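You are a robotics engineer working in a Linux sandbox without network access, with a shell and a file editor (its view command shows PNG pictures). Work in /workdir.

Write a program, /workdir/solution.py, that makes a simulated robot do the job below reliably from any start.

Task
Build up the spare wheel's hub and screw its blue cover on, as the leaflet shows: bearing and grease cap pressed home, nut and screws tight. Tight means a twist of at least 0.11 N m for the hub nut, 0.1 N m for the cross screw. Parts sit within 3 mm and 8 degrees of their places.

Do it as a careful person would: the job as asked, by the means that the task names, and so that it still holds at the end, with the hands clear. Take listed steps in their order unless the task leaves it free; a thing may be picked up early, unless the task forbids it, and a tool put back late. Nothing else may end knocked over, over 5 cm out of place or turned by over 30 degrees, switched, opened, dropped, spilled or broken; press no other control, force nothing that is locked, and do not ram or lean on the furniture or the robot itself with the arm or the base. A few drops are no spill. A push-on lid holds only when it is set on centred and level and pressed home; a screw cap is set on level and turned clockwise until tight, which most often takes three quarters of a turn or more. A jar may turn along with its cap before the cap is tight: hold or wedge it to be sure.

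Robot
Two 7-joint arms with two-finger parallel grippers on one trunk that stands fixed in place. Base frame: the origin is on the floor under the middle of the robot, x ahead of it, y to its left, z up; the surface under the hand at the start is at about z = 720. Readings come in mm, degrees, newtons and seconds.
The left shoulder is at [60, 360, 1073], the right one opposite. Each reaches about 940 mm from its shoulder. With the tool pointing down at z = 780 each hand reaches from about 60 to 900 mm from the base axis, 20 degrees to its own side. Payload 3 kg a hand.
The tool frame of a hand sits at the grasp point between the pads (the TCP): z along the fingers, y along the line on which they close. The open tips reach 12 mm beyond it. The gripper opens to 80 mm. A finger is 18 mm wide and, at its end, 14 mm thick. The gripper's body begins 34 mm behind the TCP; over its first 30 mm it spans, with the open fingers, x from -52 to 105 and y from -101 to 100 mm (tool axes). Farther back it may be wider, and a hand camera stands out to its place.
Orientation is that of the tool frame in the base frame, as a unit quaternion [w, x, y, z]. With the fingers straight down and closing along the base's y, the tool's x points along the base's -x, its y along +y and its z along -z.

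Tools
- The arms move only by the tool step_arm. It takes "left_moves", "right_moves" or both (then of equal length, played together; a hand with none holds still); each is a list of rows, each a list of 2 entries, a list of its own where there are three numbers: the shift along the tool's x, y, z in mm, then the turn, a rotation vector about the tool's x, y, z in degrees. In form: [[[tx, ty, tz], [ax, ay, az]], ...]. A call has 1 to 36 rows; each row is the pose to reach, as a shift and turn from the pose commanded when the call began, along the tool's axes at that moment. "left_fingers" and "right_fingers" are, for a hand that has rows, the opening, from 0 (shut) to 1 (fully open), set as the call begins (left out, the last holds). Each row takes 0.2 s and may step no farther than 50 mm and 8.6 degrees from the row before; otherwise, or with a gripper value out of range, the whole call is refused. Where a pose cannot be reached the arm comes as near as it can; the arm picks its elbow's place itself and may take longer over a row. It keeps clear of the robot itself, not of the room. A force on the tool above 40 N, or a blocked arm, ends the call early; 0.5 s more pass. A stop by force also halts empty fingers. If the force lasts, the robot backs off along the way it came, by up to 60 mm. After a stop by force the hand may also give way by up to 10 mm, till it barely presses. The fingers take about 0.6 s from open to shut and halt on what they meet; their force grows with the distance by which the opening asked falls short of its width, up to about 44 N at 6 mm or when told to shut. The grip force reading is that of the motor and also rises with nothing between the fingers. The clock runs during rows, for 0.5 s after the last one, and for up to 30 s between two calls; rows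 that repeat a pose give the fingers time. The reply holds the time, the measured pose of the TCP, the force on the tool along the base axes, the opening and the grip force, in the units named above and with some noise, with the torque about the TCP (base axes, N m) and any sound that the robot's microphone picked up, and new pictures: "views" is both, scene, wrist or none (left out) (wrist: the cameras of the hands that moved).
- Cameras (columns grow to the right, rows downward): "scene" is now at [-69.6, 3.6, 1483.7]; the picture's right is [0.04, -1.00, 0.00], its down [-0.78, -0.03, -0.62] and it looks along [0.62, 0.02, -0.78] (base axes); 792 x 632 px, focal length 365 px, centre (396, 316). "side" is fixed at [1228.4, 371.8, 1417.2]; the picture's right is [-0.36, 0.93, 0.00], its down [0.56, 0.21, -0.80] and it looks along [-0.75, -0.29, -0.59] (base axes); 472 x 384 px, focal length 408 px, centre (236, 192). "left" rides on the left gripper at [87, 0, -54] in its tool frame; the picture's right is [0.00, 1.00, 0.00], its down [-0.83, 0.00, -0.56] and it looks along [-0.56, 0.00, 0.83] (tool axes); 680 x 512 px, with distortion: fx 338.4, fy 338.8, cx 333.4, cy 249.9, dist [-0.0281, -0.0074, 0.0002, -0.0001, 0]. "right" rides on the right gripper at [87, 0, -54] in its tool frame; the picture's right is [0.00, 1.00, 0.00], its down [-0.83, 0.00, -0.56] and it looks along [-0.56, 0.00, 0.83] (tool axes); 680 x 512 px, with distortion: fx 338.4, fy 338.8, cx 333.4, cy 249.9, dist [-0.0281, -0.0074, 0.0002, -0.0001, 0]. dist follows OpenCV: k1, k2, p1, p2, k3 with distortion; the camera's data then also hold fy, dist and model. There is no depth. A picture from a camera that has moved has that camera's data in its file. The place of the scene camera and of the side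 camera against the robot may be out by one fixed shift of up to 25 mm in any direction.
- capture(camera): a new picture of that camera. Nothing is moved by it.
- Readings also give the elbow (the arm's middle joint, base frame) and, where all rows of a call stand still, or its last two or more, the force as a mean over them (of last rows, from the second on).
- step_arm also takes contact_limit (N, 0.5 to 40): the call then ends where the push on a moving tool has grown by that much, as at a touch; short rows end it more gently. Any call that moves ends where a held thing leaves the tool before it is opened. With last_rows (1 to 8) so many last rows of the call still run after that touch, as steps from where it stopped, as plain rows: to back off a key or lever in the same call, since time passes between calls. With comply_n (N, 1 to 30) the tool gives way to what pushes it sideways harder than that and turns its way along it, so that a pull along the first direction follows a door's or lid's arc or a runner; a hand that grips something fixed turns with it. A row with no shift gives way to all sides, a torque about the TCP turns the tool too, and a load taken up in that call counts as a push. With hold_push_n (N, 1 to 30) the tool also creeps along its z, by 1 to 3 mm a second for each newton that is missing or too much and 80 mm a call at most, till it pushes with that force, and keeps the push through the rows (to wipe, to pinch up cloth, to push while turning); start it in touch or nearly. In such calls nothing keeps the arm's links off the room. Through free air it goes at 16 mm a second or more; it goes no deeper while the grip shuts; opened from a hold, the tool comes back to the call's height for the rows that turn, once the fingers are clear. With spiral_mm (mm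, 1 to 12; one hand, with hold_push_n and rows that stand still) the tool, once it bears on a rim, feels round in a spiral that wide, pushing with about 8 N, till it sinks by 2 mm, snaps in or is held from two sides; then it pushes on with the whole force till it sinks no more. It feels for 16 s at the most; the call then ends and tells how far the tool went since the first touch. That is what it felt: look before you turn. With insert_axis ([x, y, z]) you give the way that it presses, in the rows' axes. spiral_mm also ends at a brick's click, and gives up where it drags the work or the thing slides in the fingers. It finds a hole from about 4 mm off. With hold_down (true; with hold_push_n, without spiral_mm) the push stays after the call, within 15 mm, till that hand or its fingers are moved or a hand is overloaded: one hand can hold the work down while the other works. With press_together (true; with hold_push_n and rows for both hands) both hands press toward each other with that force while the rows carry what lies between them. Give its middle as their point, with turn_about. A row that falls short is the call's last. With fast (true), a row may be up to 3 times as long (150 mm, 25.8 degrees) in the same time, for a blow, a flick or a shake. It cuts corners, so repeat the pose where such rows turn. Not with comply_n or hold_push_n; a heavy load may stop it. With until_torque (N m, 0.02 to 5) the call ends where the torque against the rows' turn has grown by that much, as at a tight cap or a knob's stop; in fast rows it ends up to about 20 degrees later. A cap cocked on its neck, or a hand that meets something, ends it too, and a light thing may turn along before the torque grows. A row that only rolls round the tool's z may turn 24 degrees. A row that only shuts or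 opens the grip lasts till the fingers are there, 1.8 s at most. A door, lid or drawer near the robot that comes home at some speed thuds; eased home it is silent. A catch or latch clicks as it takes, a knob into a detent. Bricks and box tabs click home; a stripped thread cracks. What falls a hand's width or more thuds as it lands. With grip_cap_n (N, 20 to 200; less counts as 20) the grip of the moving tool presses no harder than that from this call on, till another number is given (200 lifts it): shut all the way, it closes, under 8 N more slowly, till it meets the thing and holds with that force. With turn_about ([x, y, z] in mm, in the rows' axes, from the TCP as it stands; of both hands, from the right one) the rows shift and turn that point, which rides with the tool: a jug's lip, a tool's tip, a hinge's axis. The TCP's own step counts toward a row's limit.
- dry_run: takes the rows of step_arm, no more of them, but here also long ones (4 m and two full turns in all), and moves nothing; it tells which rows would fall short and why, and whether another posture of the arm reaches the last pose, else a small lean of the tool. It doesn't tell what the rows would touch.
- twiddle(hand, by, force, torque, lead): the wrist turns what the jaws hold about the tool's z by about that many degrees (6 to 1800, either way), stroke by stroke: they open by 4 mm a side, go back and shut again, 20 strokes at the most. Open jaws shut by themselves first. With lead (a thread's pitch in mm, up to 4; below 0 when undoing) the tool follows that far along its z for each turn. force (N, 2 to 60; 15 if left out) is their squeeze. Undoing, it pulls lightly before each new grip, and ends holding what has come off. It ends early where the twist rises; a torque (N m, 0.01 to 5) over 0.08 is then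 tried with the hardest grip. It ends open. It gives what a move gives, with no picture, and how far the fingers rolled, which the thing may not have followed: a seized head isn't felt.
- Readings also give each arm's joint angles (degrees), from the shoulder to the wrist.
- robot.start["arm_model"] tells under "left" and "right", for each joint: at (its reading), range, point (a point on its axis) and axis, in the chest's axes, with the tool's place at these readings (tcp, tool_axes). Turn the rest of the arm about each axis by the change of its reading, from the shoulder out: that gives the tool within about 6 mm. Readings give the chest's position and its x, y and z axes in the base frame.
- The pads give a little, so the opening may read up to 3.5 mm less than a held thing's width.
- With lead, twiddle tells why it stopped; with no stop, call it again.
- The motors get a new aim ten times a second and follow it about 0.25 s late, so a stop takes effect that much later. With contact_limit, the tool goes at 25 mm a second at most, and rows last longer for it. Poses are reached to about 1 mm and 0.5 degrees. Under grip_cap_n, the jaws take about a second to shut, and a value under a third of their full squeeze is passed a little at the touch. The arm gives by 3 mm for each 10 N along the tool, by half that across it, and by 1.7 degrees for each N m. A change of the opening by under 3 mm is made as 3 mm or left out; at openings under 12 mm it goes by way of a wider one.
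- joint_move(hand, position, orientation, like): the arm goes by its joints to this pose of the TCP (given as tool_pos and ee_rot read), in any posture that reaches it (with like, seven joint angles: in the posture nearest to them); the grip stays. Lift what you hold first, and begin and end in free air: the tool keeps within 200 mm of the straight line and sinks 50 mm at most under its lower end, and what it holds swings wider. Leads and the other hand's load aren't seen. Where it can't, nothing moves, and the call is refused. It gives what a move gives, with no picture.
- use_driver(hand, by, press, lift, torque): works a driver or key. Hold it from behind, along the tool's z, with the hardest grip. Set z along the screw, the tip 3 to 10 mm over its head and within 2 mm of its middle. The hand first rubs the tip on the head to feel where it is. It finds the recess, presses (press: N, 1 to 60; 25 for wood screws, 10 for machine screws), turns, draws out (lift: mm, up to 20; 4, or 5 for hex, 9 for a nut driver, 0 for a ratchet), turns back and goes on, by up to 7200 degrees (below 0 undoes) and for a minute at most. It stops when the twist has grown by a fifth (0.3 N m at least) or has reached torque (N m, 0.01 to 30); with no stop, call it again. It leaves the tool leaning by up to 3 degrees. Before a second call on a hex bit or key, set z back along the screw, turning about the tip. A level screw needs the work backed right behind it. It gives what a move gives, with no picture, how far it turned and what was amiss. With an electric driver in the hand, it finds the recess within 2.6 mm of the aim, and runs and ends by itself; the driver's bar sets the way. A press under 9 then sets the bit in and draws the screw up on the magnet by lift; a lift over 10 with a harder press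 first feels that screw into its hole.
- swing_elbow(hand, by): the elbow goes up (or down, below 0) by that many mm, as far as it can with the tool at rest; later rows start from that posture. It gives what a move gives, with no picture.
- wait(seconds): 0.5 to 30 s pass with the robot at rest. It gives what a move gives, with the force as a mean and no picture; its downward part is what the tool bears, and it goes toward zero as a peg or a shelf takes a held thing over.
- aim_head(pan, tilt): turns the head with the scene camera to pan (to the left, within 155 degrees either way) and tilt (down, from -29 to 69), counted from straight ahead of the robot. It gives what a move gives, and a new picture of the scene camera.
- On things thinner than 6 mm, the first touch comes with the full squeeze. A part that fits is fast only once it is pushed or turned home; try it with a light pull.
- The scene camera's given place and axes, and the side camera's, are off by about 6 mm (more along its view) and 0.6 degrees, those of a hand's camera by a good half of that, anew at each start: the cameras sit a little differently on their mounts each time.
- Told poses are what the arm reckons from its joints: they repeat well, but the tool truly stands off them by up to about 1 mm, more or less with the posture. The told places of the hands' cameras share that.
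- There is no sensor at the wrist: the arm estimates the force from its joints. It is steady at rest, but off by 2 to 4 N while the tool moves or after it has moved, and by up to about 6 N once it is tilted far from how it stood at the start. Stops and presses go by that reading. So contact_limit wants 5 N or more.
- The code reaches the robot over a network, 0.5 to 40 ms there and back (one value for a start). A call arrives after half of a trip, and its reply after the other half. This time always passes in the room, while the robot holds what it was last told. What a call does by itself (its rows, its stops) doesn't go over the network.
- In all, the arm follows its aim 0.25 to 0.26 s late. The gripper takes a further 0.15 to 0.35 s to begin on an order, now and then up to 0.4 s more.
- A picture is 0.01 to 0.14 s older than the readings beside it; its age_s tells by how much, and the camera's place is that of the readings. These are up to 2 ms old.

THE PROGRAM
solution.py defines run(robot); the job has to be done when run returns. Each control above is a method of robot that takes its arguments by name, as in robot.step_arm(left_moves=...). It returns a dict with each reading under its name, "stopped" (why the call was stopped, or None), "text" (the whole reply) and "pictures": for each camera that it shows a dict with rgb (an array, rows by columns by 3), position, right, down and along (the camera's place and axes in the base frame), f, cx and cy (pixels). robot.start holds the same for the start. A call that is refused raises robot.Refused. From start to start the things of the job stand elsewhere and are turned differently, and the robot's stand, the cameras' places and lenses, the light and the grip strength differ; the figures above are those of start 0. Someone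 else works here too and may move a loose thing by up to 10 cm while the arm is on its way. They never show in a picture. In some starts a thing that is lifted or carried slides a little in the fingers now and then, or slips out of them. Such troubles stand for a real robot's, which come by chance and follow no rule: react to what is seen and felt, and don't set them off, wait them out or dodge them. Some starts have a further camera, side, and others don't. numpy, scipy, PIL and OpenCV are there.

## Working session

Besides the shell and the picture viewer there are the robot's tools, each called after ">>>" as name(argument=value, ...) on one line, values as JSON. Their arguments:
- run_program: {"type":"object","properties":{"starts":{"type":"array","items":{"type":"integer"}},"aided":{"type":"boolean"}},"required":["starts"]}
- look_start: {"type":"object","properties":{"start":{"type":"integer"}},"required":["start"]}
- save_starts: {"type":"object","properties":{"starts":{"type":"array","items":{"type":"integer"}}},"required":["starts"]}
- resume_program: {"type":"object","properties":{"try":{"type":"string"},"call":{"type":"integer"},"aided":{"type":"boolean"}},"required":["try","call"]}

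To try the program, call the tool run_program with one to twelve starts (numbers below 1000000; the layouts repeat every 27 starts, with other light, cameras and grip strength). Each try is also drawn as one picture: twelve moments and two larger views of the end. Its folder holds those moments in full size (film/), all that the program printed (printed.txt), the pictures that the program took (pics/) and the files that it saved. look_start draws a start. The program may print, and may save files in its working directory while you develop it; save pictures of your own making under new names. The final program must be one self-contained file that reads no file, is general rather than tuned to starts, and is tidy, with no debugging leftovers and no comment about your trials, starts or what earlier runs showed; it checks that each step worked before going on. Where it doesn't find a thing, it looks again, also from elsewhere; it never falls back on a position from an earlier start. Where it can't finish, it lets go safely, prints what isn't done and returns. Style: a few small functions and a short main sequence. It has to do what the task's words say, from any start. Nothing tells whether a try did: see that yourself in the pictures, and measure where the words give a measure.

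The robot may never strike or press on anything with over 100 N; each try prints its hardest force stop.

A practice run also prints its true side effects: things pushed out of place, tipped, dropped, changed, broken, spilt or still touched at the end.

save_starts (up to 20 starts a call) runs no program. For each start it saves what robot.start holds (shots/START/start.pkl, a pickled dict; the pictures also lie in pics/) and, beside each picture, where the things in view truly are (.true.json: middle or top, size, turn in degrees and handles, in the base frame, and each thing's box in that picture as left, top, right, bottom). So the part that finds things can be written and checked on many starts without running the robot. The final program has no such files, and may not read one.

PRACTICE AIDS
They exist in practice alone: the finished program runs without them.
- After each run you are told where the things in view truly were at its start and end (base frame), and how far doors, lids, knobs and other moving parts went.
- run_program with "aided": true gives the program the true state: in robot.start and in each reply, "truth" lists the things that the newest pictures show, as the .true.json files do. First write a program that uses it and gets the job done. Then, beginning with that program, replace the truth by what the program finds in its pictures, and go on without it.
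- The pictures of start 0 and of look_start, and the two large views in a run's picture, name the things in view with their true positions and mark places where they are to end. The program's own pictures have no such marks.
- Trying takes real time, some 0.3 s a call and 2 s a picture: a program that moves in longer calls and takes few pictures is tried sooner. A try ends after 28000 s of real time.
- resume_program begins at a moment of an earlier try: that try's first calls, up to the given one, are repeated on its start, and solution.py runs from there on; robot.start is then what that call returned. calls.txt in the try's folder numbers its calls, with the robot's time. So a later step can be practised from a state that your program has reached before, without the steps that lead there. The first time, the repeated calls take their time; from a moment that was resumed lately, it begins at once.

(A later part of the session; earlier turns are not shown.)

View /workdir/v/scenes0.png

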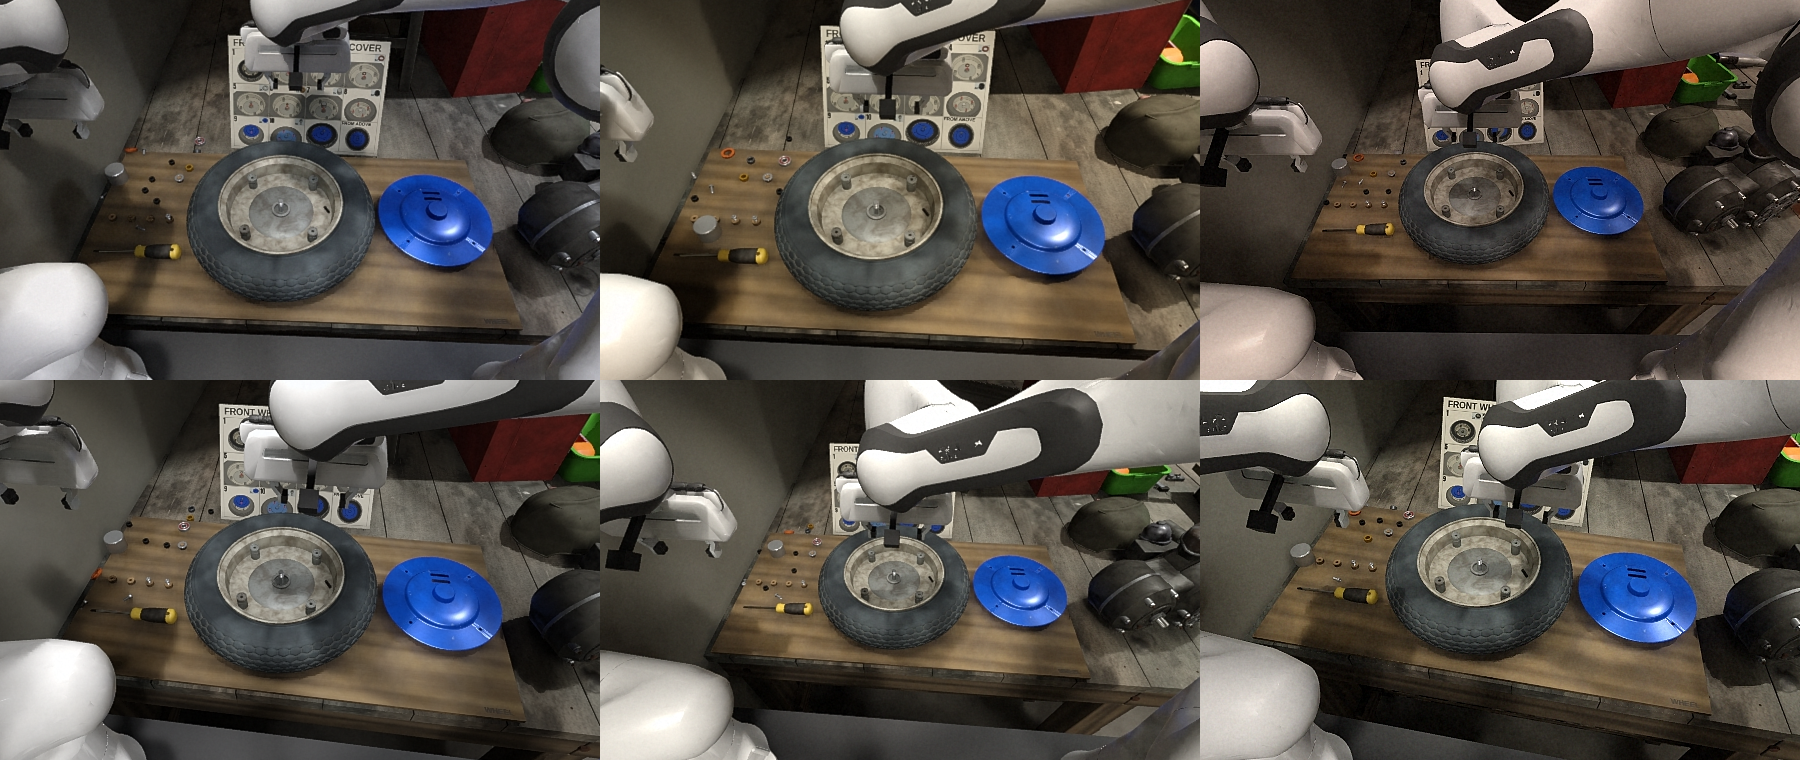

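```bash
cd /workdir; cat > tbl.py <<'E'
import json,glob,pickle,sys
import numpy as np
ab={'axle washer':'W','ball bearing':'B','blue cover':'C','cross screw':'s','dust seal':'D','grease cap':'G','hub nut':'N','rubber bush':'r','spacer':'P','spare wheel':'O'}
for s in range(30):
    d=pickle.load(open(f'shots/{s}/start.pkl','rb'))
    th={}
    for f in sorted(glob.glob(f'shots/{s}/pics/*.true.json')):
        for t in json.load(open(f))['things']:
            k=(t['name'],tuple(t['centre']))
            if k not in th: th[k]=t
    w=[t for t in th.values() if t['name']=='spare wheel'][0]
    c=np.array(w['centre']); c[2]=0
    print('== start',s, 'side' in d['pictures'], 'wheel',w['centre'],w['yaw'], len(th))
    print('   ',' '.join(f"{ab.get(t['name'],t['name'])}({','.join(str(int(v)) for v in np.array(t['centre'])-c)}{'' if t['tilt']==0 else ' t'+str(t['tilt'])})" for k,t in sorted(th.items()) if t['name']!='spare wheel'))
E
python3 tbl.py
```

```text
== start 0 True wheel [437.0, 65.0, 779.0] -90.0 16
    W(125,280,743) B(284,260,725) C(15,-365,772) s(-33,337,736 t80) s(-5,274,743) s(73,471,724 t81) s(225,407,734 t90) D(235,448,732 t37) G(125,444,751) N(166,263,737) r(50,321,737) r(84,361,737) r(122,354,737) r(186,317,737) P(239,258,730 t45)
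== start 1 True wheel [437.0, 65.0, 779.0] -90.0 16
    W(125,280,743) B(186,252,737) C(15,-365,772) s(-5,274,743) s(-5,321,743) s(86,408,736 t80) s(131,472,731 t180) D(209,408,735) G(-40,368,751) N(125,340,737) r(-58,469,725) r(54,438,737) r(85,242,737) r(282,264,725) P(185,340,737)
== start 2 True wheel [537.0, 65.0, 779.0] -90.0 16
    W(125,280,743) B(239,286,732 t31) C(15,-365,772) s(-5,274,743) s(-5,321,743) s(79,423,736 t80) s(93,372,736 t80) D(206,413,735) G(141,446,751) N(125,340,737) r(4,452,737) r(48,343,737) r(50,274,737) r(225,468,725) P(183,254,737)
== start 3 True wheel [487.0, 115.0, 779.0] -90.0 16
    W(125,280,743) B(198,299,737) C(15,-365,772) s(-86,451,736 t80) s(-54,357,736 t80) s(-5,274,743) s(-5,321,743) D(10,465,732 t37) G(106,450,751) N(247,299,725) r(124,323,737) r(132,383,737) r(190,453,737) r(284,248,725) P(287,307,725)
== start 4 True wheel [537.0, 65.0, 779.0] -90.0 16
    W(125,280,743) B(185,280,737) C(15,-365,772) s(-54,338,736 t80) s(-12,464,730 t38) s(-5,274,743) s(2,466,724 t81) D(236,395,732 t35) G(128,399,751) N(279,329,725) r(-26,386,737) r(50,321,737) r(127,338,737) r(137,468,725 t180) P(255,334,725 t180)
== start 5 True wheel [537.0, 165.0, 779.0] -90.0 16
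    W(125,280,743) B(206,250,737) C(15,-365,772) s(-54,347,736 t80) s(-5,274,743) s(-5,321,743) s(235,389,731 t125) D(197,410,735) G(-6,456,751) N(94,327,737) r(154,369,737) r(166,264,737) r(171,324,737) r(171,452,737) P(238,309,730 t51)
== start 6 True wheel [437.0, 65.0, 779.0] -90.0 16
    W(125,280,743) B(122,343,737) C(15,-365,772) s(-62,391,736 t80) s(-5,274,743) s(-5,321,743) s(33,382,736 t80) D(2,445,735) G(117,410,751) N(283,339,725) r(55,476,728 t149) r(191,473,728 t90) r(264,269,728 t90) r(277,299,725) P(185,248,737)
== start 7 True wheel [437.0, 215.0, 779.0] -90.0 16
    W(125,280,743) B(229,256,737) C(15,-365,772) s(-43,374,736 t80) s(-43,404,736 t80) s(-5,274,743) s(-5,321,743) D(215,345,735) G(152,439,751) N(125,340,737) r(23,376,737) r(50,321,737) r(54,430,737) r(168,277,737) P(164,325,737)
== start 8 True wheel [437.0, 65.0, 779.0] -90.0 16
    W(125,280,743) B(289,327,725) C(15,-365,772) s(-63,338,736 t80) s(-12,468,724 t80) s(-5,321,743) s(47,358,736 t80) D(213,445,735) G(117,410,751) N(220,328,737) r(-20,435,737) r(33,401,737) r(94,339,737) r(129,338,737) P(239,273,730 t45)Traceback (most recent call last):
  File "/workdir/tbl.py", line 11, in <module>
    w=[t for t in th.values() if t['name']=='spare wheel'][0]
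      ~~~~~~~~~~~~~~~~~~~~~~~~~~~~~~~~~~~~~~~~~~~~~~~~~~~~^^^
IndexError: list index out of range
```

```bash
cd /workdir; cat shots/9/pics/000_scene.true.json | head -c 3000; echo; python3 -c "
import json
for s in range(30):
    t=json.load(open(f'shots/{s}/pics/000_scene.true.json'))['things']
    print(s,sorted(set(x['name'] for x in t)),len(t))
"
```

```text
{"time_s": 0.0, "things": [{"name": "spacer", "centre": [644.0, 391.0, 737.0], "size": [20.0, 20.0, 10.0], "yaw": -142.0, "tilt": 0, "foot_top_z": [732.0, 742.0], "box": [293, 272, 300, 279]}, {"name": "dust seal", "centre": [469.0, 540.0, 735.0], "size": [34.0, 34.0, 7.0], "yaw": 126.0, "tilt": 0, "foot_top_z": [732.0, 739.0], "box": [220, 311, 234, 322]}, {"name": "axle washer", "centre": [562.0, 395.0, 743.0], "size": [24.0, 24.0, 2.0], "yaw": -90.0, "tilt": 0, "foot_top_z": [742.0, 744.0], "box": [282, 290, 291, 297]}, {"name": "rubber bush", "centre": [665.0, 517.0, 737.0], "size": [16.0, 16.0, 10.0], "yaw": 94.0, "tilt": 0, "foot_top_z": [732.0, 742.0]}, {"name": "rubber bush", "centre": [618.0, 564.0, 737.0], "size": [16.0, 16.0, 10.0], "yaw": 6.0, "tilt": 0, "foot_top_z": [732.0, 742.0]}, {"name": "rubber bush", "centre": [605.0, 386.0, 737.0], "size": [16.0, 16.0, 10.0], "yaw": -144.0, "tilt": 0, "foot_top_z": [732.0, 742.0]}, {"name": "rubber bush", "centre": [487.0, 389.0, 737.0], "size": [16.0, 16.0, 10.0], "yaw": -90.0, "tilt": 0, "foot_top_z": [732.0, 742.0], "box": [278, 312, 285, 318]}, {"name": "blue cover", "centre": [452.0, -250.0, 772.0], "size": [264.0, 264.0, 31.0], "yaw": -90.0, "tilt": 0, "foot_top_z": [756.0, 787.0], "box": [464, 300, 569, 385]}, {"name": "ball bearing", "centre": [562.0, 453.0, 737.0], "size": [32.0, 32.0, 10.0], "yaw": -50.0, "tilt": 0, "foot_top_z": [732.0, 742.0],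 "box": [262, 289, 274, 299]}, {"name": "hub nut", "centre": [703.0, 452.0, 725.0], "size": [19.0, 22.0, 10.0], "yaw": 152.0, "tilt": 0, "foot_top_z": [720.0, 730.0], "box": [280, 261, 287, 268]}, {"name": "grease cap", "centre": [554.0, 525.0, 751.0], "size": [51.0, 51.0, 39.0], "yaw": -90.0, "tilt": 0, "foot_top_z": [732.0, 771.0], "box": [231, 280, 253, 301]}, {"name": "cross screw", "centre": [495.0, 588.0, 724.0], "size": [11.0, 11.0, 22.0], "yaw": 37.0, "tilt": 80, "foot_top_z": [716.0, 732.0]}, {"name": "cross screw", "centre": [387.0, 526.0, 736.0], "size": [11.0, 11.0, 22.0], "yaw": 108.0, "tilt": 80, "foot_top_z": [728.0, 744.0]}, {"name": "cross screw", "centre": [394.0, 458.0, 736.0], "size": [11.0, 11.0, 22.0], "yaw": 91.0, "tilt": 80, "foot_top_z": [728.0, 744.0]}, {"name": "cross screw", "centre": [432.0, 389.0, 743.0], "size": [11.0, 11.0, 22.0], "yaw": -90.0, "tilt": 0, "foot_top_z": [732.0, 754.0]}, {"name": "cross screwdriver", "centre": [337.0, 440.0, 747.0], "size": [204.0, 34.0, 31.0], "yaw": 90.0, "tilt": 0, "foot_top_z": [732.0, 763.0], "handles": [[337.0, 384.0, 747.0]], "box": [205, 352, 283, 367]}]}
0 ['axle washer', 'ball bearing', 'blue cover', 'cross screw', 'dust seal', 'grease cap', 'hub nut', 'rubber bush', 'spacer', 'spare wheel'] 16
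1 ['axle washer', 'ball bearing', 'blue cover', 'cross screw', 'dust seal', 'grease cap', 'hub nut', 'rubber bush', 'spacer', 'spare wheel'] 16
2 ['axle washer', 'ball bearing', 'blue cover', 'cross screw', 'dust seal', 'grease cap', 'hub nut', 'rubber bush', 'spacer', 'spare wheel'] 16
3 ['axle washer', 'ball bearing', 'blue cover', 'cross screw', 'dust seal', 'grease cap', 'hub nut', 'rubber bush', 'spacer', 'spare wheel'] 16
4 ['axle washer', 'ball bearing', 'blue cover', 'cross screw', 'dust seal', 'grease cap', 'hub nut', 'rubber bush', 'spacer', 'spare wheel'] 16
5 ['axle washer', 'ball bearing', 'blue cover', 'cross screw', 'dust seal', 'grease cap', 'hub nut', 'rubber bush', 'spacer', 'spare wheel'] 16
6 ['axle washer', 'ball bearing', 'blue cover', 'cross screw', 'dust seal', 'grease cap', 'hub nut', 'rubber bush', 'spacer', 'spare wheel'] 16
7 ['axle washer', 'ball bearing', 'blue cover', 'cross screw', 'dust seal', 'grease cap', 'hub nut', 'rubber bush', 'spacer', 'spare wheel'] 16
8 ['axle washer', 'ball bearing', 'blue cover', 'cross screw', 'dust seal', 'grease cap', 'hub nut', 'rubber bush', 'spacer', 'spare wheel'] 16
9 ['axle washer', 'ball bearing', 'blue cover', 'cross screw', 'cross screwdriver', 'dust seal', 'grease cap', 'hub nut', 'rubber bush', 'spacer'] 16
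10 ['axle washer', 'ball bearing', 'blue cover', 'cross screw', 'cross screwdriver', 'dust seal', 'grease cap', 'hub nut', 'rubber bush', 'spacer'] 16
11 ['axle washer', 'ball bearing', 'blue cover', 'cross screw', 'dust seal', 'grease cap', 'hub nut', 'rubber bush', 'spacer', 'spare wheel'] 16
12 ['axle washer', 'ball bearing', 'blue cover', 'cross screw', 'dust seal', 'grease cap', 'hub nut', 'rubber bush', 'spacer', 'spare wheel'] 16
13 ['axle washer', 'ball bearing', 'blue cover', 'cross screw', 'dust seal', 'grease cap', 'hub nut', 'rubber bush', 'spacer', 'spare wheel'] 16
14 ['axle washer', 'ball bearing', 'blue cover', 'cross screw', 'dust seal', 'grease cap', 'hub nut', 'rubber bush', 'spacer', 'spare wheel'] 16
15 ['axle washer', 'ball bearing', 'blue cover', 'cross screw', 'dust seal', 'grease cap', 'hub nut', 'rubber bush', 'spacer', 'spare wheel'] 16
16 ['axle washer', 'ball bearing', 'blue cover', 'cross screw', 'dust seal', 'grease cap', 'hub nut', 'rubber bush', 'spacer', 'spare wheel'] 16
17 ['axle washer', 'ball bearing', 'blue cover', 'cross screw', 'dust seal', 'grease cap', 'hub nut', 'rubber bush', 'spacer', 'spare wheel'] 16
18 ['axle washer', 'ball bearing', 'blue cover', 'cross screw', 'cross screwdriver', 'dust seal', 'grease cap', 'hub nut', 'rubber bush', 'spacer'] 16
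19 ['axle washer', 'ball bearing', 'blue cover', 'cross screw', 'dust seal', 'grease cap', 'hub nut', 'rubber bush', 'spacer', 'spare wheel'] 16
20 ['axle washer', 'ball bearing', 'blue cover', 'cross screw', 'dust seal', 'grease cap', 'hub nut', 'rubber bush', 'spacer', 'spare wheel'] 16
21 ['axle washer', 'ball bearing', 'blue cover', 'cross screw', 'dust seal', 'grease cap', 'hub nut', 'rubber bush', 'spacer', 'spare wheel'] 16
22 ['axle washer', 'ball bearing', 'blue cover', 'cross screw', 'cross screwdriver', 'dust seal', 'grease cap', 'hub nut', 'rubber bush', 'spacer'] 16
23 ['axle washer', 'ball bearing', 'blue cover', 'cross screw', 'dust seal', 'grease cap', 'hub nut', 'rubber bush', 'spacer', 'spare wheel'] 16
24 ['axle washer', 'ball bearing', 'blue cover', 'cross screw', 'cross screwdriver', 'dust seal', 'grease cap', 'hub nut', 'rubber bush', 'spacer'] 16
25 ['axle washer', 'ball bearing', 'blue cover', 'cross screw', 'cross screwdriver', 'dust seal', 'grease cap', 'hub nut', 'rubber bush', 'spacer'] 16
26 ['axle washer', 'ball bearing', 'blue cover', 'cross screw', 'dust seal', 'grease cap', 'hub nut', 'rubber bush', 'spacer', 'spare wheel'] 16
27 ['axle washer', 'ball bearing', 'blue cover', 'cross screw', 'dust seal', 'grease cap', 'hub nut', 'rubber bush', 'spacer', 'spare wheel'] 16
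28 ['axle washer', 'ball bearing', 'blue cover', 'cross screw', 'dust seal', 'grease cap', 'hub nut', 'rubber bush', 'spacer', 'spare wheel'] 16
29 ['axle washer', 'ball bearing', 'blue cover', 'cross screw', 'dust seal', 'grease cap', 'hub nut', 'rubber bush', 'spacer', 'spare wheel'] 16
```

View /workdir/v/scenes6.png

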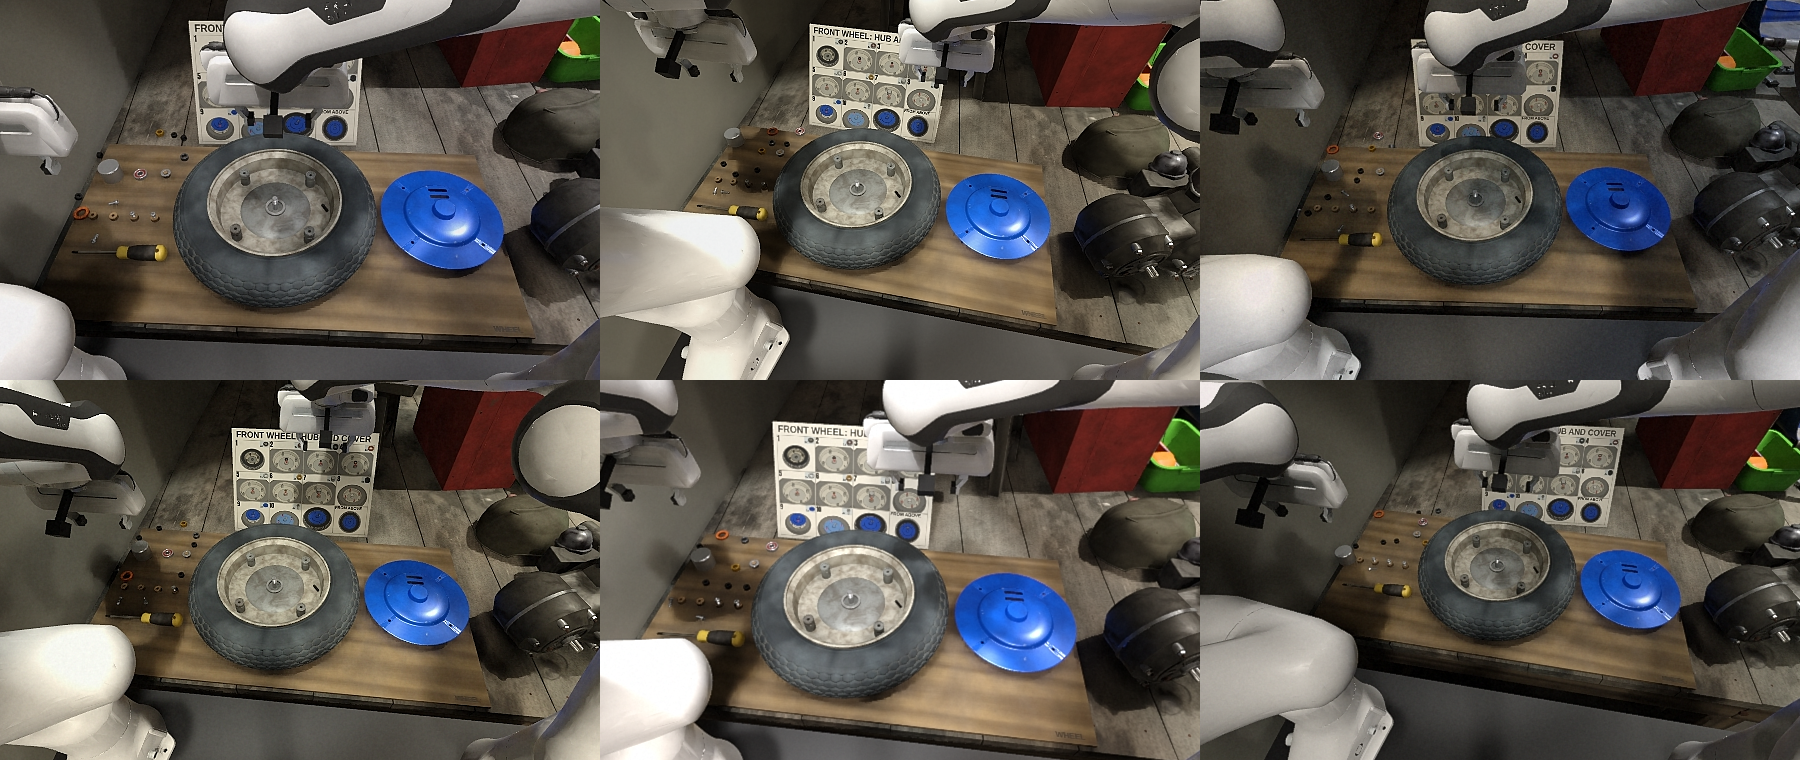

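```bash
cd /workdir; cat > tbl.py <<'E'
import json,glob,pickle,sys
import numpy as np
ab={'axle washer':'W','ball bearing':'B','blue cover':'C','cross screw':'s','dust seal':'D','grease cap':'G','hub nut':'N','rubber bush':'r','spacer':'P','spare wheel':'O','cross screwdriver':'T'}
for s in range(8,30):
    d=pickle.load(open(f'shots/{s}/start.pkl','rb'))
    th={}
    for f in sorted(glob.glob(f'shots/{s}/pics/*.true.json')):
        for t in json.load(open(f))['things']:
            k=(t['name'],tuple(t['centre']))
            if k not in th: th[k]=t
    w=[t for t in th.values() if t['name']=='blue cover'][0]
    c=np.array(w['centre'])-[15,-365,0]; c[2]=0
    print('==',s, 'side' in d['pictures'], 'wheel',c[:2],w['yaw'], end=' ')
    print(' '.join(f"{ab.get(t['name'],t['name'])}({','.join(str(int(v)) for v in np.array(t['centre'])-c)}{'' if t['tilt']==0 else ' t'+str(t['tilt'])})" for k,t in sorted(th.items()) if t['name'] not in('blue cover',)))
E
python3 tbl.py
```

```text
== 8 True wheel [437.  65.] -90.0 W(125,280,743) B(289,327,725) s(-63,338,736 t80) s(-12,468,724 t80) s(-5,321,743) s(47,358,736 t80) D(213,445,735) G(117,410,751) N(220,328,737) r(-20,435,737) r(33,401,737) r(94,339,737) r(129,338,737) P(239,273,730 t45) O(0,0,779)
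== 9 True wheel [437. 115.] -90.0 W(125,280,743) B(125,338,737) s(-50,411,736 t80) s(-43,343,736 t80) s(-5,274,743) s(58,473,724 t80) T(-100,325,747) D(32,425,735) G(117,410,751) N(266,337,725) r(50,274,737) r(168,271,737) r(181,449,737) r(228,402,737) P(207,276,737)
== 10 True wheel [437. 165.] -90.0 W(125,280,743) B(193,256,737) s(-47,349,736 t80) s(-13,439,736 t80) s(-5,274,743) s(-5,321,743) T(-100,325,747) D(224,409,735) G(117,410,751) N(110,325,737) r(50,274,737) r(50,321,737) r(54,380,737) r(174,451,737) P(210,339,737)
== 11 True wheel [487. 115.] -90.0 W(125,280,743) B(185,280,737) s(-31,364,736 t80) s(-5,274,743) s(-5,321,743) s(-5,368,743) D(201,441,735) G(-6,456,751) N(95,242,737) r(47,453,737) r(77,375,737) r(89,336,737) r(243,316,725) P(263,252,725) O(0,0,779)
== 12 True wheel [537. 115.] -90.0 W(125,280,743) B(185,280,737) s(-5,274,743) s(-5,321,743) s(66,409,736 t80) s(99,355,736 t80) D(-8,454,735) G(139,438,751) N(132,328,737) r(50,321,737) r(170,239,737) r(238,413,725) r(238,463,725) P(257,269,725) O(0,0,779)
== 13 True wheel [537.  65.] -90.0 W(125,280,743) B(227,318,737) s(-56,378,736 t80) s(-45,341,736 t80) s(-5,321,743) s(13,456,736 t77) D(220,434,735) G(110,440,751) N(260,258,725) r(-35,454,737) r(115,316,737) r(166,267,737) r(201,386,737) P(293,339,725) O(0,0,779)
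== 14 True wheel [537.  65.] -90.0 W(125,280,743) B(203,261,737) s(-38,348,736 t80) s(-7,466,730 t123) s(-5,321,743) s(37,344,736 t80) D(198,386,735) G(111,458,751) N(125,340,737) r(-34,414,737) r(15,375,737) r(78,344,737) r(134,241,737) P(205,328,737) O(0,0,779)
== 15 True wheel [437. 115.] -90.0 W(125,280,743) B(213,261,737) s(-41,342,736 t80) s(-32,374,736 t80) s(-5,274,743) s(58,366,736 t80) D(210,391,735) G(131,445,751) N(160,339,737) r(-23,459,737) r(12,348,737) r(161,295,737) r(194,308,737) P(247,317,725) O(0,0,779)
== 16 True wheel [537. 115.] -90.0 W(125,280,743) B(189,265,737) s(-61,371,736 t80) s(-5,321,743) s(0,243,736 t80) s(144,428,736 t80) D(34,444,735) G(216,457,750 t12) N(167,342,737) r(-58,412,737) r(28,383,737) r(226,316,737) r(291,337,725) P(264,262,725) O(0,0,779)
== 17 True wheel [437.  65.] -90.0 W(125,280,743) B(173,261,737) s(-35,428,736 t80) s(-5,274,743) s(-5,321,743) s(9,465,730 t38) D(208,391,735) G(117,410,751) N(264,333,725) r(-36,356,737) r(50,321,737) r(228,438,737) r(276,289,725) P(185,340,737) O(0,0,779)
== 18 True wheel [487. 115.] -90.0 W(125,280,743) B(185,280,737) s(-58,362,736 t80) s(-5,274,743) s(-5,321,743) s(238,404,731 t180) T(-100,325,747) D(214,451,735) G(52,385,751) N(285,332,725) r(-83,456,737) r(27,474,728 t90) r(169,240,737) r(239,270,725) P(110,325,737)
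== 19 True wheel [437. 115.] -90.0 W(125,280,743) B(139,343,737) s(-63,414,736 t80) s(-5,274,743) s(-5,321,743) s(202,448,736 t80) D(145,400,735) G(51,439,751) N(244,350,730 t90) r(-74,458,737) r(-49,363,737) r(223,282,737) r(281,308,725) P(47,342,737) O(0,0,779)
== 20 True wheel [537.  65.] -90.0 W(125,280,743) B(185,280,737) s(-58,355,736 t80) s(-19,468,724 t80) s(-5,321,743) s(0,247,736 t80) D(235,463,730 t27) G(188,403,751) N(270,336,725) r(-52,469,728 t90) r(121,319,737) r(187,470,728 t90) r(283,265,725) P(185,340,737) O(0,0,779)
== 21 True wheel [437. 165.] -90.0 W(125,280,743) B(185,280,737) s(-24,440,736 t80) s(-5,274,743) s(-5,321,743) s(244,356,724 t81) D(236,402,732 t35) G(152,395,751) N(125,340,737) r(66,469,726 t11) r(95,400,737) r(210,241,737) r(248,318,725) P(185,340,737) O(0,0,779)
== 22 True wheel [587.  65.] -90.0 W(125,280,743) B(238,292,733 t34) s(-5,274,743) s(-5,321,743) s(8,458,735 t73) s(22,361,736 t80) T(-100,325,747) D(220,387,735) G(106,451,751) N(125,340,737) r(84,352,737) r(149,245,737) r(161,458,737) r(186,280,737) P(185,340,737)
== 23 True wheel [487. 115.] -90.0 W(125,280,743) B(237,293,733 t38) s(-5,274,743) s(5,239,736 t80) s(59,467,724 t80) s(117,457,736 t80) D(185,400,735) G(48,397,751) N(287,265,725) r(-3,469,728 t26) r(97,335,737) r(104,243,737) r(224,415,737) P(145,334,737) O(0,0,779)
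== 24 True wheel [487. 115.] -90.0 W(125,280,743) B(212,270,737) s(-5,274,743) s(-5,321,743) s(92,475,724 t81) s(166,372,736 t80) T(-100,325,747) D(213,449,735) G(104,402,751) N(264,296,725) r(-38,458,737) r(31,393,737) r(80,338,737) r(137,326,737) P(210,334,737)
== 25 True wheel [487.  65.] -90.0 W(125,280,743) B(217,285,737) s(-35,338,736 t80) s(-28,376,736 t80) s(-5,274,743) s(18,420,736 t80) T(-100,325,747) D(102,349,735) G(115,459,751) N(289,345,725) r(-56,411,737) r(50,321,737) r(146,353,737) r(240,334,725) P(185,340,737)
== 26 True wheel [437. 115.] -90.0 W(125,280,743) B(283,308,725) s(-47,336,736 t80) s(-37,365,736 t80) s(-5,321,743) s(43,409,736 t80) D(185,447,735) G(117,410,751) N(225,309,737) r(-36,423,737) r(140,313,737) r(171,238,737) r(214,396,737) P(228,255,737) O(0,0,779)
== 27 True wheel [437.  65.] -90.0 W(125,280,743) B(284,260,725) s(-33,337,736 t80) s(-5,274,743) s(73,471,724 t81) s(225,407,734 t90) D(235,448,732 t37) G(125,444,751) N(166,263,737) r(50,321,737) r(84,361,737) r(122,354,737) r(186,317,737) P(239,258,730 t45) O(0,0,779)
== 28 True wheel [437.  65.] -90.0 W(125,280,743) B(186,252,737) s(-5,274,743) s(-5,321,743) s(86,408,736 t80) s(131,471,731 t180) D(209,408,735) G(-40,368,751) N(125,340,737) r(-58,469,725) r(54,438,737) r(85,242,737) r(282,264,725) P(185,340,737) O(0,0,779)
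== 29 True wheel [537.  65.] -90.0 W(125,280,743) B(239,286,732 t31) s(-5,274,743) s(-5,321,743) s(79,423,736 t80) s(93,372,736 t80) D(206,413,735) G(141,446,751) N(125,340,737) r(4,452,737) r(48,343,737) r(50,274,737) r(225,468,725) P(183,254,737) O(0,0,779)
```

```bash
cd /workdir; mkdir -p dev; cat > dev/cam.py <<'E'
import numpy as np, cv2, json, pickle
def load(path):
    c=json.load(open(path.replace('.png','.json')))
    c={k:(np.array(v) if isinstance(v,list) else v) for k,v in c.items()}
    c['rgb']=cv2.imread(path)[:,:,::-1].copy()
    return c
def KD(c):
    return np.array([[c['f'],0,c['cx']],[0,c.get('fy',c['f']),c['cy']],[0,0,1.]]), np.array(c.get('dist',np.zeros(5)),float)
def Rc(c): return np.array([c['right'],c['down'],c['along']],float)
def rays(c,px):
    K,D=KD(c); p=cv2.undistortPoints(np.array(px,float).reshape(-1,1,2),K,D).reshape(-1,2)
    d=np.c_[p,np.ones(len(p))]@Rc(c); return d/np.linalg.norm(d,axis=1)[:,None]
def onz(c,px,z):
    d=rays(c,px); o=np.array(c['position']); return o+d*((z-o[2])/d[:,2])[:,None]
def proj(c,P):
    K,D=KD(c); q=(np.array(P,float).reshape(-1,3)-c['position'])@Rc(c).T
    return cv2.projectPoints(q,np.zeros(3),np.zeros(3),K,D)[0].reshape(-1,2)
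def tri(cs,pxs):
    A=np.zeros((3,3));b=np.zeros(3)
    for c,p in zip(cs,pxs):
        d=rays(c,[p])[0]; M=np.eye(3)-np.outer(d,d); A+=M; b+=M@c['position']
    return np.linalg.solve(A,b)
E
python3 -c "
import sys; sys.path.insert(0,'dev')
from cam import *
s=load('shots/0/pics/000_scene.png'); r=load('shots/0/pics/000_right.png'); sd=load('shots/0/pics/000_side.png')
print(tri([s,r],[(476,276),(149,213)]))
print(tri([s,r],[(331,268),(509,223)]))
print(tri([s,sd],[(490,162),(12,189)]))
print(tri([s,sd],[(329,156),(236,255)]))
"
```

```text
[ 682.48043647 -196.82830314  724.13812186]
[665.61666576 217.68889632 766.93645452]
[ 828.73538327 -203.41530954  994.85252019]
[839.25411253 217.63948446 995.39133122]
```

```bash
cd /workdir; cat > dev/lib0.py <<'E'
import numpy as np, cv2, json, pickle, os
from scipy.spatial.transform import Rotation as Rot
R0=np.diag([-1.,1.,-1.])
def rz(a): return Rot.from_euler('z',a,degrees=True).as_matrix()
def ry(a): return Rot.from_euler('y',a,degrees=True).as_matrix()
def rx(a): return Rot.from_euler('x',a,degrees=True).as_matrix()
def down(yaw=0,pitch=0,roll=0):
    "pitch>0: fingers lean toward the hand's front (away from the camera); pitch -34 makes the camera look straight down"
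    return rz(yaw)@R0@ry(-pitch)@rx(roll)
def qmat(q): return Rot.from_quat([q[1],q[2],q[3],q[0]]).as_matrix()
def matq(R):
    q=Rot.from_matrix(R).as_quat(); return [float(q[3]),float(q[0]),float(q[1]),float(q[2])]
CAM=np.array([87.,0,-54]); ALONG=np.array([-.5627,0,.8266])
class Arm:
    def __init__(s,robot,side):
        s.robot=robot; s.side=side; s.last=robot.start; s.sync()
    def sync(s):
        s.p=np.array(s.last[s.side+'_tool_pos'],float); s.R=qmat(s.last[s.side+'_ee_rot'])
    def pos(s): return np.array(s.last[s.side+'_tool_pos'],float)
    def rot(s): return qmat(s.last[s.side+'_ee_rot'])
    def g(s,k): return np.array(s.last[s.side+'_'+k])
    def rows(s,way,step=40,turn=7.5):
        out=[]; p,R=s.p,s.R
        for q,Q in way:
            q=np.array(q,float); rv=Rot.from_matrix(R.T@Q).as_rotvec()
            n=int(max(1,np.ceil(np.linalg.norm(q-p)/step),np.ceil(np.degrees(np.linalg.norm(rv))/turn)))
            for i in range(1,n+1): out.append((p+(q-p)*i/n,R@Rot.from_rotvec(rv*i/n).as_matrix()))
            p,R=q,Q
        return out
    def play(s,poses,fingers=None,**kw):
        while poses:
            part,poses=poses[:36],poses[36:]
            rows=[[(s.R.T@(p-s.p)).tolist(),Rot.from_matrix(s.R.T@R).as_rotvec(degrees=True).tolist()] for p,R in part]
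            a={s.side+'_moves':rows,**kw}
            if fingers is not None: a[s.side+'_fingers']=float(np.clip(fingers/80,0,1))
            s.last=s.robot.step_arm(**a)
            s.p,s.R=part[-1]
            if s.last['stopped']:
                print('STOP',s.last['stopped']); s.sync(); break
        return s.last
    def go(s,p,R=None,step=40,turn=7.5,hold=0,**kw):
        R=s.R if R is None else R
        r=s.rows([(p,R)],step,turn)
        return s.play(r+[r[-1]]*hold,**kw)
    def grip(s,w,n=1,**kw): return s.play([(s.p,s.R)]*n,fingers=w,**kw)
    def shot(s):
        r=s.robot.capture(camera=s.side); return r['pictures'][s.side]
    def view(s,target,dist,R,**kw):
        s.go(np.array(target)-R@(CAM+ALONG*dist),R,**kw); return s.shot()
    def state(s,tag=''):
        e=Rot.from_matrix(s.rot()@s.R.T).as_rotvec(degrees=True)
        print(tag,'t',s.last['time_s'],'pos',s.pos(),'err',(s.pos()-s.p).round(1),e.round(1),'F',s.g('force'),'M',s.g('moment'),'op',s.g('opening'),s.g('grip_force'),'J',s.g('joint angles'))
E
cat > dev/e1.py <<'E'
def run(robot):
    L=Arm(robot,'left'); R=Arm(robot,'right')
    n=np.array([-.87,0,.5]); up=np.array([.5,0,.87]); c=np.array([755,10,865.])
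    Q=down(0,26)
    R.go([500,0,1050],Q); R.state()
    for v in (70,-40):
        for y in (110,0,-110):
            R.view(c+up*v+[0,y,0],160 if v>0 else 175,Q if v>0 else down(0,15)); R.state()
    R.go([480,-50,1050],down())
    w=np.array([437,65,790.])
    R.view(w,260,down(0,-34)); R.state()
    R.view(w,150,down(0,-34)); R.state()
    R.view(w,160,down(0,0)); R.state()
    R.go([480,-50,1050],down())
    cv=np.array([452,-300,780.])
    R.view(cv,260,down(0,-34)); R.state()
    R.view(cv,220,down(0,10)); R.state()
    R.view(cv,250,down(60,25)); R.state()
    R.go([450,-300,1000],down())
    for t in ([600,350,735],[600,470,735],[440,350,735],[440,470,735]):
        L.view(t,160,down(0,-34)); L.state()
    for t in ([600,350,735],[600,470,735],[440,370,735],[440,470,735],[337,390,735]):
        L.view(t,170,down(0,0)); L.state()
    L.go([400,400,1000],down())
    print(L.last['text'])
E
cat dev/lib0.py dev/e1.py > solution.py
```

```text
(no output)
```

>>> run_program(starts=[0], aided=true)

```text
start 0: the program ran to its end; ended at 44 s after 47 calls; force stops 4, the hardest at 40 N; side effects: none; picture: runs/003_start0/film.png
truly, at the start (base frame, mm): spacer middle [676.0, 323.0, 730.0], turned -28.0 degrees; dust seal middle [672.0, 513.0, 732.0], turned 8.0 degrees; axle washer middle [562.0, 345.0, 743.0], turned -90.0 degrees; rubber bush middle [559.0, 419.0, 737.0], turned -46.0 degrees; rubber bush middle [521.0, 426.0, 737.0], turned -29.0 degrees; rubber bush middle [487.0, 386.0, 737.0], turned -90.0 degrees; rubber bush middle [623.0, 382.0, 737.0], turned 146.0 degrees; blue cover middle [452.0, -300.0, 772.0], turned -90.0 degrees; ball bearing middle [721.0, 325.0, 725.0], turned 6.0 degrees; hub nut middle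 [603.0, 328.0, 737.0], turned 59.0 degrees; grease cap middle [562.0, 509.0, 751.0], turned -149.0 degrees; cross screw middle [510.0, 536.0, 724.0], turned 71.0 degrees; cross screw middle [662.0, 472.0, 734.0], turned 106.0 degrees; cross screw middle [404.0, 402.0, 736.0], turned -45.0 degrees; cross screw middle [432.0, 339.0, 743.0], turned -90.0 degrees; spare wheel middle [437.0, 65.0, 779.0], turned -90.0 degrees
truly, at the end (base frame, mm): spacer middle [676.0, 323.0, 730.0], turned -28.0 degrees; dust seal middle [672.0, 513.0, 732.0], turned 8.0 degrees; axle washer middle [562.0, 345.0, 743.0], turned -90.0 degrees; rubber bush middle [559.0, 419.0, 737.0], turned -46.0 degrees; rubber bush middle [521.0, 426.0, 737.0], turned -29.0 degrees; rubber bush middle [487.0, 386.0, 737.0], turned -90.0 degrees; rubber bush middle [623.0, 382.0, 737.0], turned 146.0 degrees; blue cover middle [452.0, -300.0, 772.0], turned -90.0 degrees; ball bearing middle [721.0, 325.0, 725.0], turned 6.0 degrees; hub nut middle [603.0, 328.0, 737.0], turned 59.0 degrees; grease cap middle [562.0, 509.0, 751.0], turned -149.0 degrees; cross screw middle [662.0, 472.0, 734.0], turned 106.0 degrees; cross screw middle [404.0, 402.0, 736.0], turned -45.0 degrees; cross screw middle [432.0, 339.0, 743.0], turned -90.0 degrees; cross screwdriver middle [337.0, 390.0, 747.0], turned 90.0 degrees; spare wheel middle [437.0, 65.0, 779.0], turned -90.0 degrees
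J [-10.8  48.4   4.4  84.2  -7.3  81.4  -3.6]
 t 31.7 pos [481.4 349.9 801.8] err [ 0.2 -0.1  0.2] [ 0.  -0.2  0.1] F [1.3 0.3 0.1] M [-0.04  0.2   0.26] op 79.9 0.1 J [ -7.6  25.7   8.5 126.5  -3.4  62.    3.8]
STOP stopped in row 3 (left hand): the force on the tool passed its limit at 40 N (the readings are from after the stop); the commanded pose is now the measured one
 t 33.0 pos [482.1 449.3 802.3] err [0. 0. 0.] [0. 0. 0.] F [ 0.6 -5.7  1.3] M [ 0.24  0.   -0.13] op 79.9 0.2 J [-13.2  26.4   3.2 124.7  -7.5  62.6  -4.3]
 t 34.8 pos [591.5 349.7 822.3] err [ 0.2 -0.3  0.8] [-0.3 -0.   0.2] F [-2.2  1.2  1. ] M [-0.31 -0.18  0.05] op 79.9 0.1 J [ -6.7  22.4   7.3 130.8  -5.5  27.    5.1]
STOP stopped in row 3 (left hand): the force on the tool passed its limit at 40 N (the readings are from after the stop); the commanded pose is now the measured one
 t 36.1 pos [589.5 450.1 819.5] err [0. 0. 0.] [0. 0. 0.] F [-0.5 -4.   1.5] M [0.27 0.2  0.22] op 79.9 0.1 J [-14.3  23.3   4.4 129.6  -5.7  27.3  -5.7]
 t 37.8 pos [431.5 371.  823. ] err [0.2 1.  1.5] [-0.5 -0.2 -0.2] F [-0.3  1.9  0.2] M [-0.09  0.22 -0.02] op 79.9 0.1 J [-11.2   4.8   8.9 160.9  -1.3  14.2  -1.4]
STOP stopped in row 3 (left hand): the force on the tool passed its limit at 40 N (the readings are from after the stop); the commanded pose is now the measured one
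 t 39.1 pos [430.8 449.  821.5] err [0. 0. 0.] [0. 0. 0.] F [-0.9 -3.1  2. ] M [ 0.22 -0.01  0.13] op 79.9 0.0 J [-18.3   6.    4.5 159.1   0.5  15.  -14. ]
 t 42.7 pos [328.6 391.1 822.1] err [0.3 1.1 0.6] [-0.3 -0.1 -0.3] F [1.8 0.5 1.2] M [-0.02  0.38  0.18] op 79.9 0.1 J [107.4  33.9 -89.4 171.2  78.3  35.1 -57.8]
time_s: 44.4
left_tool_pos: [400.7, 401.7, 1001.0]
left_ee_rot: [-0.001, 0.003, 1.0, -0.004]
left_force: [-1.0, 0.4, -0.5]
left_moment: [-0.18, 0.1, 0.13]
left_opening: 79.9
left_grip_force: 0.2
left_joint angles: [115.8, 53.7, -123.7, 156.8, 46.4, 68.8, -44.1]
left_elbow: [23.0, 125.0, 1296.9]
right_tool_pos: [450.3, -300.2, 999.4]
right_ee_rot: [-0.001, -0.001, 1.0, 0.002]
right_force: [-0.9, 0.6, -0.1]
right_moment: [-0.08, -0.26, -0.03]
right_opening: 79.9
right_grip_force: 0.0
right_joint angles: [47.0, -26.4, -38.7, 151.5, -20.5, 51.6, 24.3]
right_elbow: [41.0, -456.0, 1385.1]
left joints allow a turn about the tool's z of: [190.0, -180.0]
chest position: [-0.1, -0.2, 1073.0]
chest axes: [[1.0, 0.0, 0.0], [0.0, 1.0, 0.0001], [0.0, -0.0001, 1.0]]
head pan, tilt: [2.2, 51.7]
stops so far: 4, the hardest at 40 N
```

```bash
cd /workdir; ls runs/003_start0 runs/003_start0/*/; cat runs/003_start0/printed.txt | head -24; head -20 runs/003_start0/calls.txt
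```

```text
runs/003_start0:
calls.txt
film
film.png
pics
printed.txt
solution.py

runs/003_start0/film/:
00_0s.png
01_6s.png
02_6s.png
03_12s.png
04_18s.png
05_24s.png
06_24s.png
07_30s.png
08_36s.png
09_43s.png
10_43s.png
11_44s.png

runs/003_start0/pics/:
000_left.json
000_left.png
000_right.json
000_right.png
000_scene.json
000_scene.png
000_side.json
000_side.png
003_right.json
003_right.png
005_right.json
005_right.png
008_right.json
008_right.png
010_right.json
010_right.png
012_right.json
012_right.png
014_right.json
014_right.png
018_right.json
018_right.png
020_right.json
020_right.png
022_right.json
022_right.png
026_right.json
026_right.png
028_right.json
028_right.png
031_right.json
031_right.png
034_left.json
034_left.png
037_left.json
037_left.png
039_left.json
039_left.png
041_left.json
041_left.png
043_left.json
043_left.png
046_left.json
046_left.png
048_left.json
048_left.png
050_left.json
050_left.png
053_left.json
053_left.png
 t 1.4 pos [ 4.9990e+02 -3.0000e-01  1.0496e+03] err [-0.1 -0.3 -0.4] [ 0.2 -0.   0.1] F [-1.6  0.2 -0.7] M [-0.14 -0.41  0.08] op 79.9 0.2 J [ 38.2  -2.5   3.5 130.9 -29.8  35.2  63.8]
 t 3.5 pos [752.8 119.7 996.2] err [-0.2 -0.3  1.3] [-0.   0.1 -0. ] F [-2.5 -2.  -0.3] M [ 0.04 -0.41  0.23] op 79.9 0.0 J [ 35.2  51.6   3.3  57.6 -22.9  51.7  48.1]
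 t 4.8 pos [752.8   9.7 995. ] err [-0.2 -0.3  0.1] [ 0.  -0.1  0. ] F [-0.8 -0.3 -1.8] M [-0.03 -0.3   0.21] op 79.9 0.1 J [ 27.4  36.5   2.8  84.2 -23.   38.4  44.8]
 t 5.9 pos [753.1 -99.3 994.7] err [ 0.1  0.7 -0.2] [ 0.2 -0.2  0.1] F [-3.2  1.6 -0.8] M [-0.26 -0.39 -0.07] op 79.9 0.0 J [ 18.7  27.9   2.9  99.1 -20.7  29.9  36.7]
 t 7.7 pos [700.3 120.3 914.9] err [-0.2  0.3  0.1] [-0.1 -0.2 -0.1] F [-2.3  1.1  0.9] M [-0.13 -0.33  0.07] op 79.9 0.1 J [ 34.6  50.6   5.8  68.  -18.   50.8  48.1]
 t 8.8 pos [699.7  10.3 914.8] err [-0.8  0.3  0. ] [ 0.2 -0.3  0. ] F [-1.5  1.2 -1.3] M [-0.28 -0.36  0.11] op 79.9 0.1 J [ 26.3  37.5   5.6  91.6 -17.4  38.9  42.7]
 t 10.0 pos [ 699.7 -100.2  914.3] err [-0.8 -0.2 -0.5] [ 0.2 -0.2  0. ] F [-3.2  1.8 -0.9] M [-0.19 -0.52  0.1 ] op 79.9 0.0 J [ 17.6  29.4   5.3 105.8 -15.5  31.6  34.2]
 t 13.4 pos [477.8  64.8 957.2] err [-0.  -0.2  0.6] [ 0.  -0.   0.1] F [ 1.9  2.3 -0.2] M [-0.07  0.11  0.37] op 79.9 0.2 J [24.3 32.3 17.8 90.8 12.5 84.6 37.3]
 t 14.6 pos [478.1  65.3 846.7] err [-0.2  0.3  0.1] [ 0.1 -0.1  0.1] F [1.7 2.1 0.6] M [-0.15 -0.07  0.3 ] op 79.9 0.1 J [25.5 41.5 16.5 92.8 11.  73.7 34.8]
 t 16.1 pos [434.3  64.7 868.6] err [ 0.3 -0.3  0.3] [ 0.2 -0.2 -0.1] F [-0.1  0.2 -2. ] M [-0.16 -0.12  0.2 ] op 79.9 0.0 J [ 38.3  20.8  10.2 124.1  -6.3  35.3  53.1]
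 t 19.8 pos [ 492.7 -299.6  946.4] err [-0.1  0.4 -0.2] [0.  0.2 0. ] F [1.7 1.7 0.6] M [0.   0.05 0.27] op 79.9 0.1 J [ 13.2  11.2  -7.1 121.7   4.7  81.3   3.7]
 t 21.5 pos [ 393.8 -300.3  899.4] err [ 0.2 -0.3 -0.1] [ 0.1  0.  -0.2] F [-1.7  0.8 -0.5] M [-0.08 -0.35  0.14] op 79.9 0.1 J [ 10.8 -18.9  -1.6 173.1  -7.4  16.1  16.4]
 t 24.0 pos [ 394.8 -397.8  895.4] err [-0.6  0.2 -0.3] [0.1 0.1 0.3] F [-1.5 -1.2 -0.4] M [ 0.12 -0.2   0.16] op 79.9 0.1 J [ 47.2 -44.2 -83.8 168.8 -45.7  26.7 -50.8]
 t 28.8 pos [641.7 349.3 802.4] err [ 0.5 -0.7  0.8] [-0.1 -0.   0. ] F [ 0.9 -0.5  1.9] M [-0.04 -0.02  0.17] op 79.9 0.1 J [-5.4 47.8  7.9 85.7 -4.8 80.9  4. ]
STOP stopped in row 3 (left hand): the force on the tool passed its limit at 40 N (the readings are from after the stop); the commanded pose is now the measured one
 t 30.1 pos [640.9 449.5 801.6] err [0. 0. 0.] [0. 0. 0.] F [ 0.3 -6.3  1.6] M [ 0.36  0.01 -0.05] op 79.9 0.1 J [-10.8  48.4   4.4  84.2  -7.3  81.4  -3.6]
 t 31.7 pos [481.4 349.9 801.8] err [ 0.2 -0.1  0.2] [ 0.  -0.2  0.1] F [1.3 0.3 0.1] M [-0.04  0.2   0.26] op 79.9 0.1 J [ -7.6  25.7   8.5 126.5  -3.4  62.    3.8]
STOP stopped in row 3 (left hand): the force on the tool passed its limit at 40 N (the readings are from after the stop); the commanded pose is now the measured one
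 t 33.0 pos [482.1 449.3 802.3] err [0. 0. 0.] [0. 0. 0.] F [ 0.6 -5.7  1.3] M [ 0.24  0.   -0.13] op 79.9 0.2 J [-13.2  26.4   3.2 124.7  -7.5  62.6  -4.3]
 t 34.8 pos [591.5 349.7 822.3] err [ 0.2 -0.3  0.8] [-0.3 -0.   0.2] F [-2.2  1.2  1. ] M [-0.31 -0.18  0.05] op 79.9 0.1 J [ -6.7  22.4   7.3 130.8  -5.5  27.    5.1]
STOP stopped in row 3 (left hand): the force on the tool passed its limit at 40 N (the readings are from after the stop); the commanded pose is now the measured one
 t 36.1 pos [589.5 450.1 819.5] err [0. 0. 0.] [0. 0. 0.] F [-0.5 -4.   1.5] M [0.27 0.2  0.22] op 79.9 0.1 J [-14.3  23.3   4.4 129.6  -5.7  27.3  -5.7]
 t 37.8 pos [431.5 371.  823. ] err [0.2 1.  1.5] [-0.5 -0.2 -0.2] F [-0.3  1.9  0.2] M [-0.09  0.22 -0.02] op 79.9 0.1 J [-11.2   4.8   8.9 160.9  -1.3  14.2  -1.4]
STOP stopped in row 3 (left hand): the force on the tool passed its limit at 40 N (the readings are from after the stop); the commanded pose is now the measured one
1 1.4 s step_arm
2 3.5 s step_arm
3 3.5 s capture
4 4.8 s step_arm
5 4.8 s capture
6 5.9 s step_arm
7 6.0 s capture
8 7.7 s step_arm
9 7.7 s capture
10 8.8 s step_arm
11 8.8 s capture
12 10.0 s step_arm
13 10.0 s capture
14 11.9 s step_arm
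15 13.4 s step_arm
16 13.4 s capture
17 14.6 s step_arm
18 14.6 s capture
19 16.1 s step_arm
20 16.1 s capture
```

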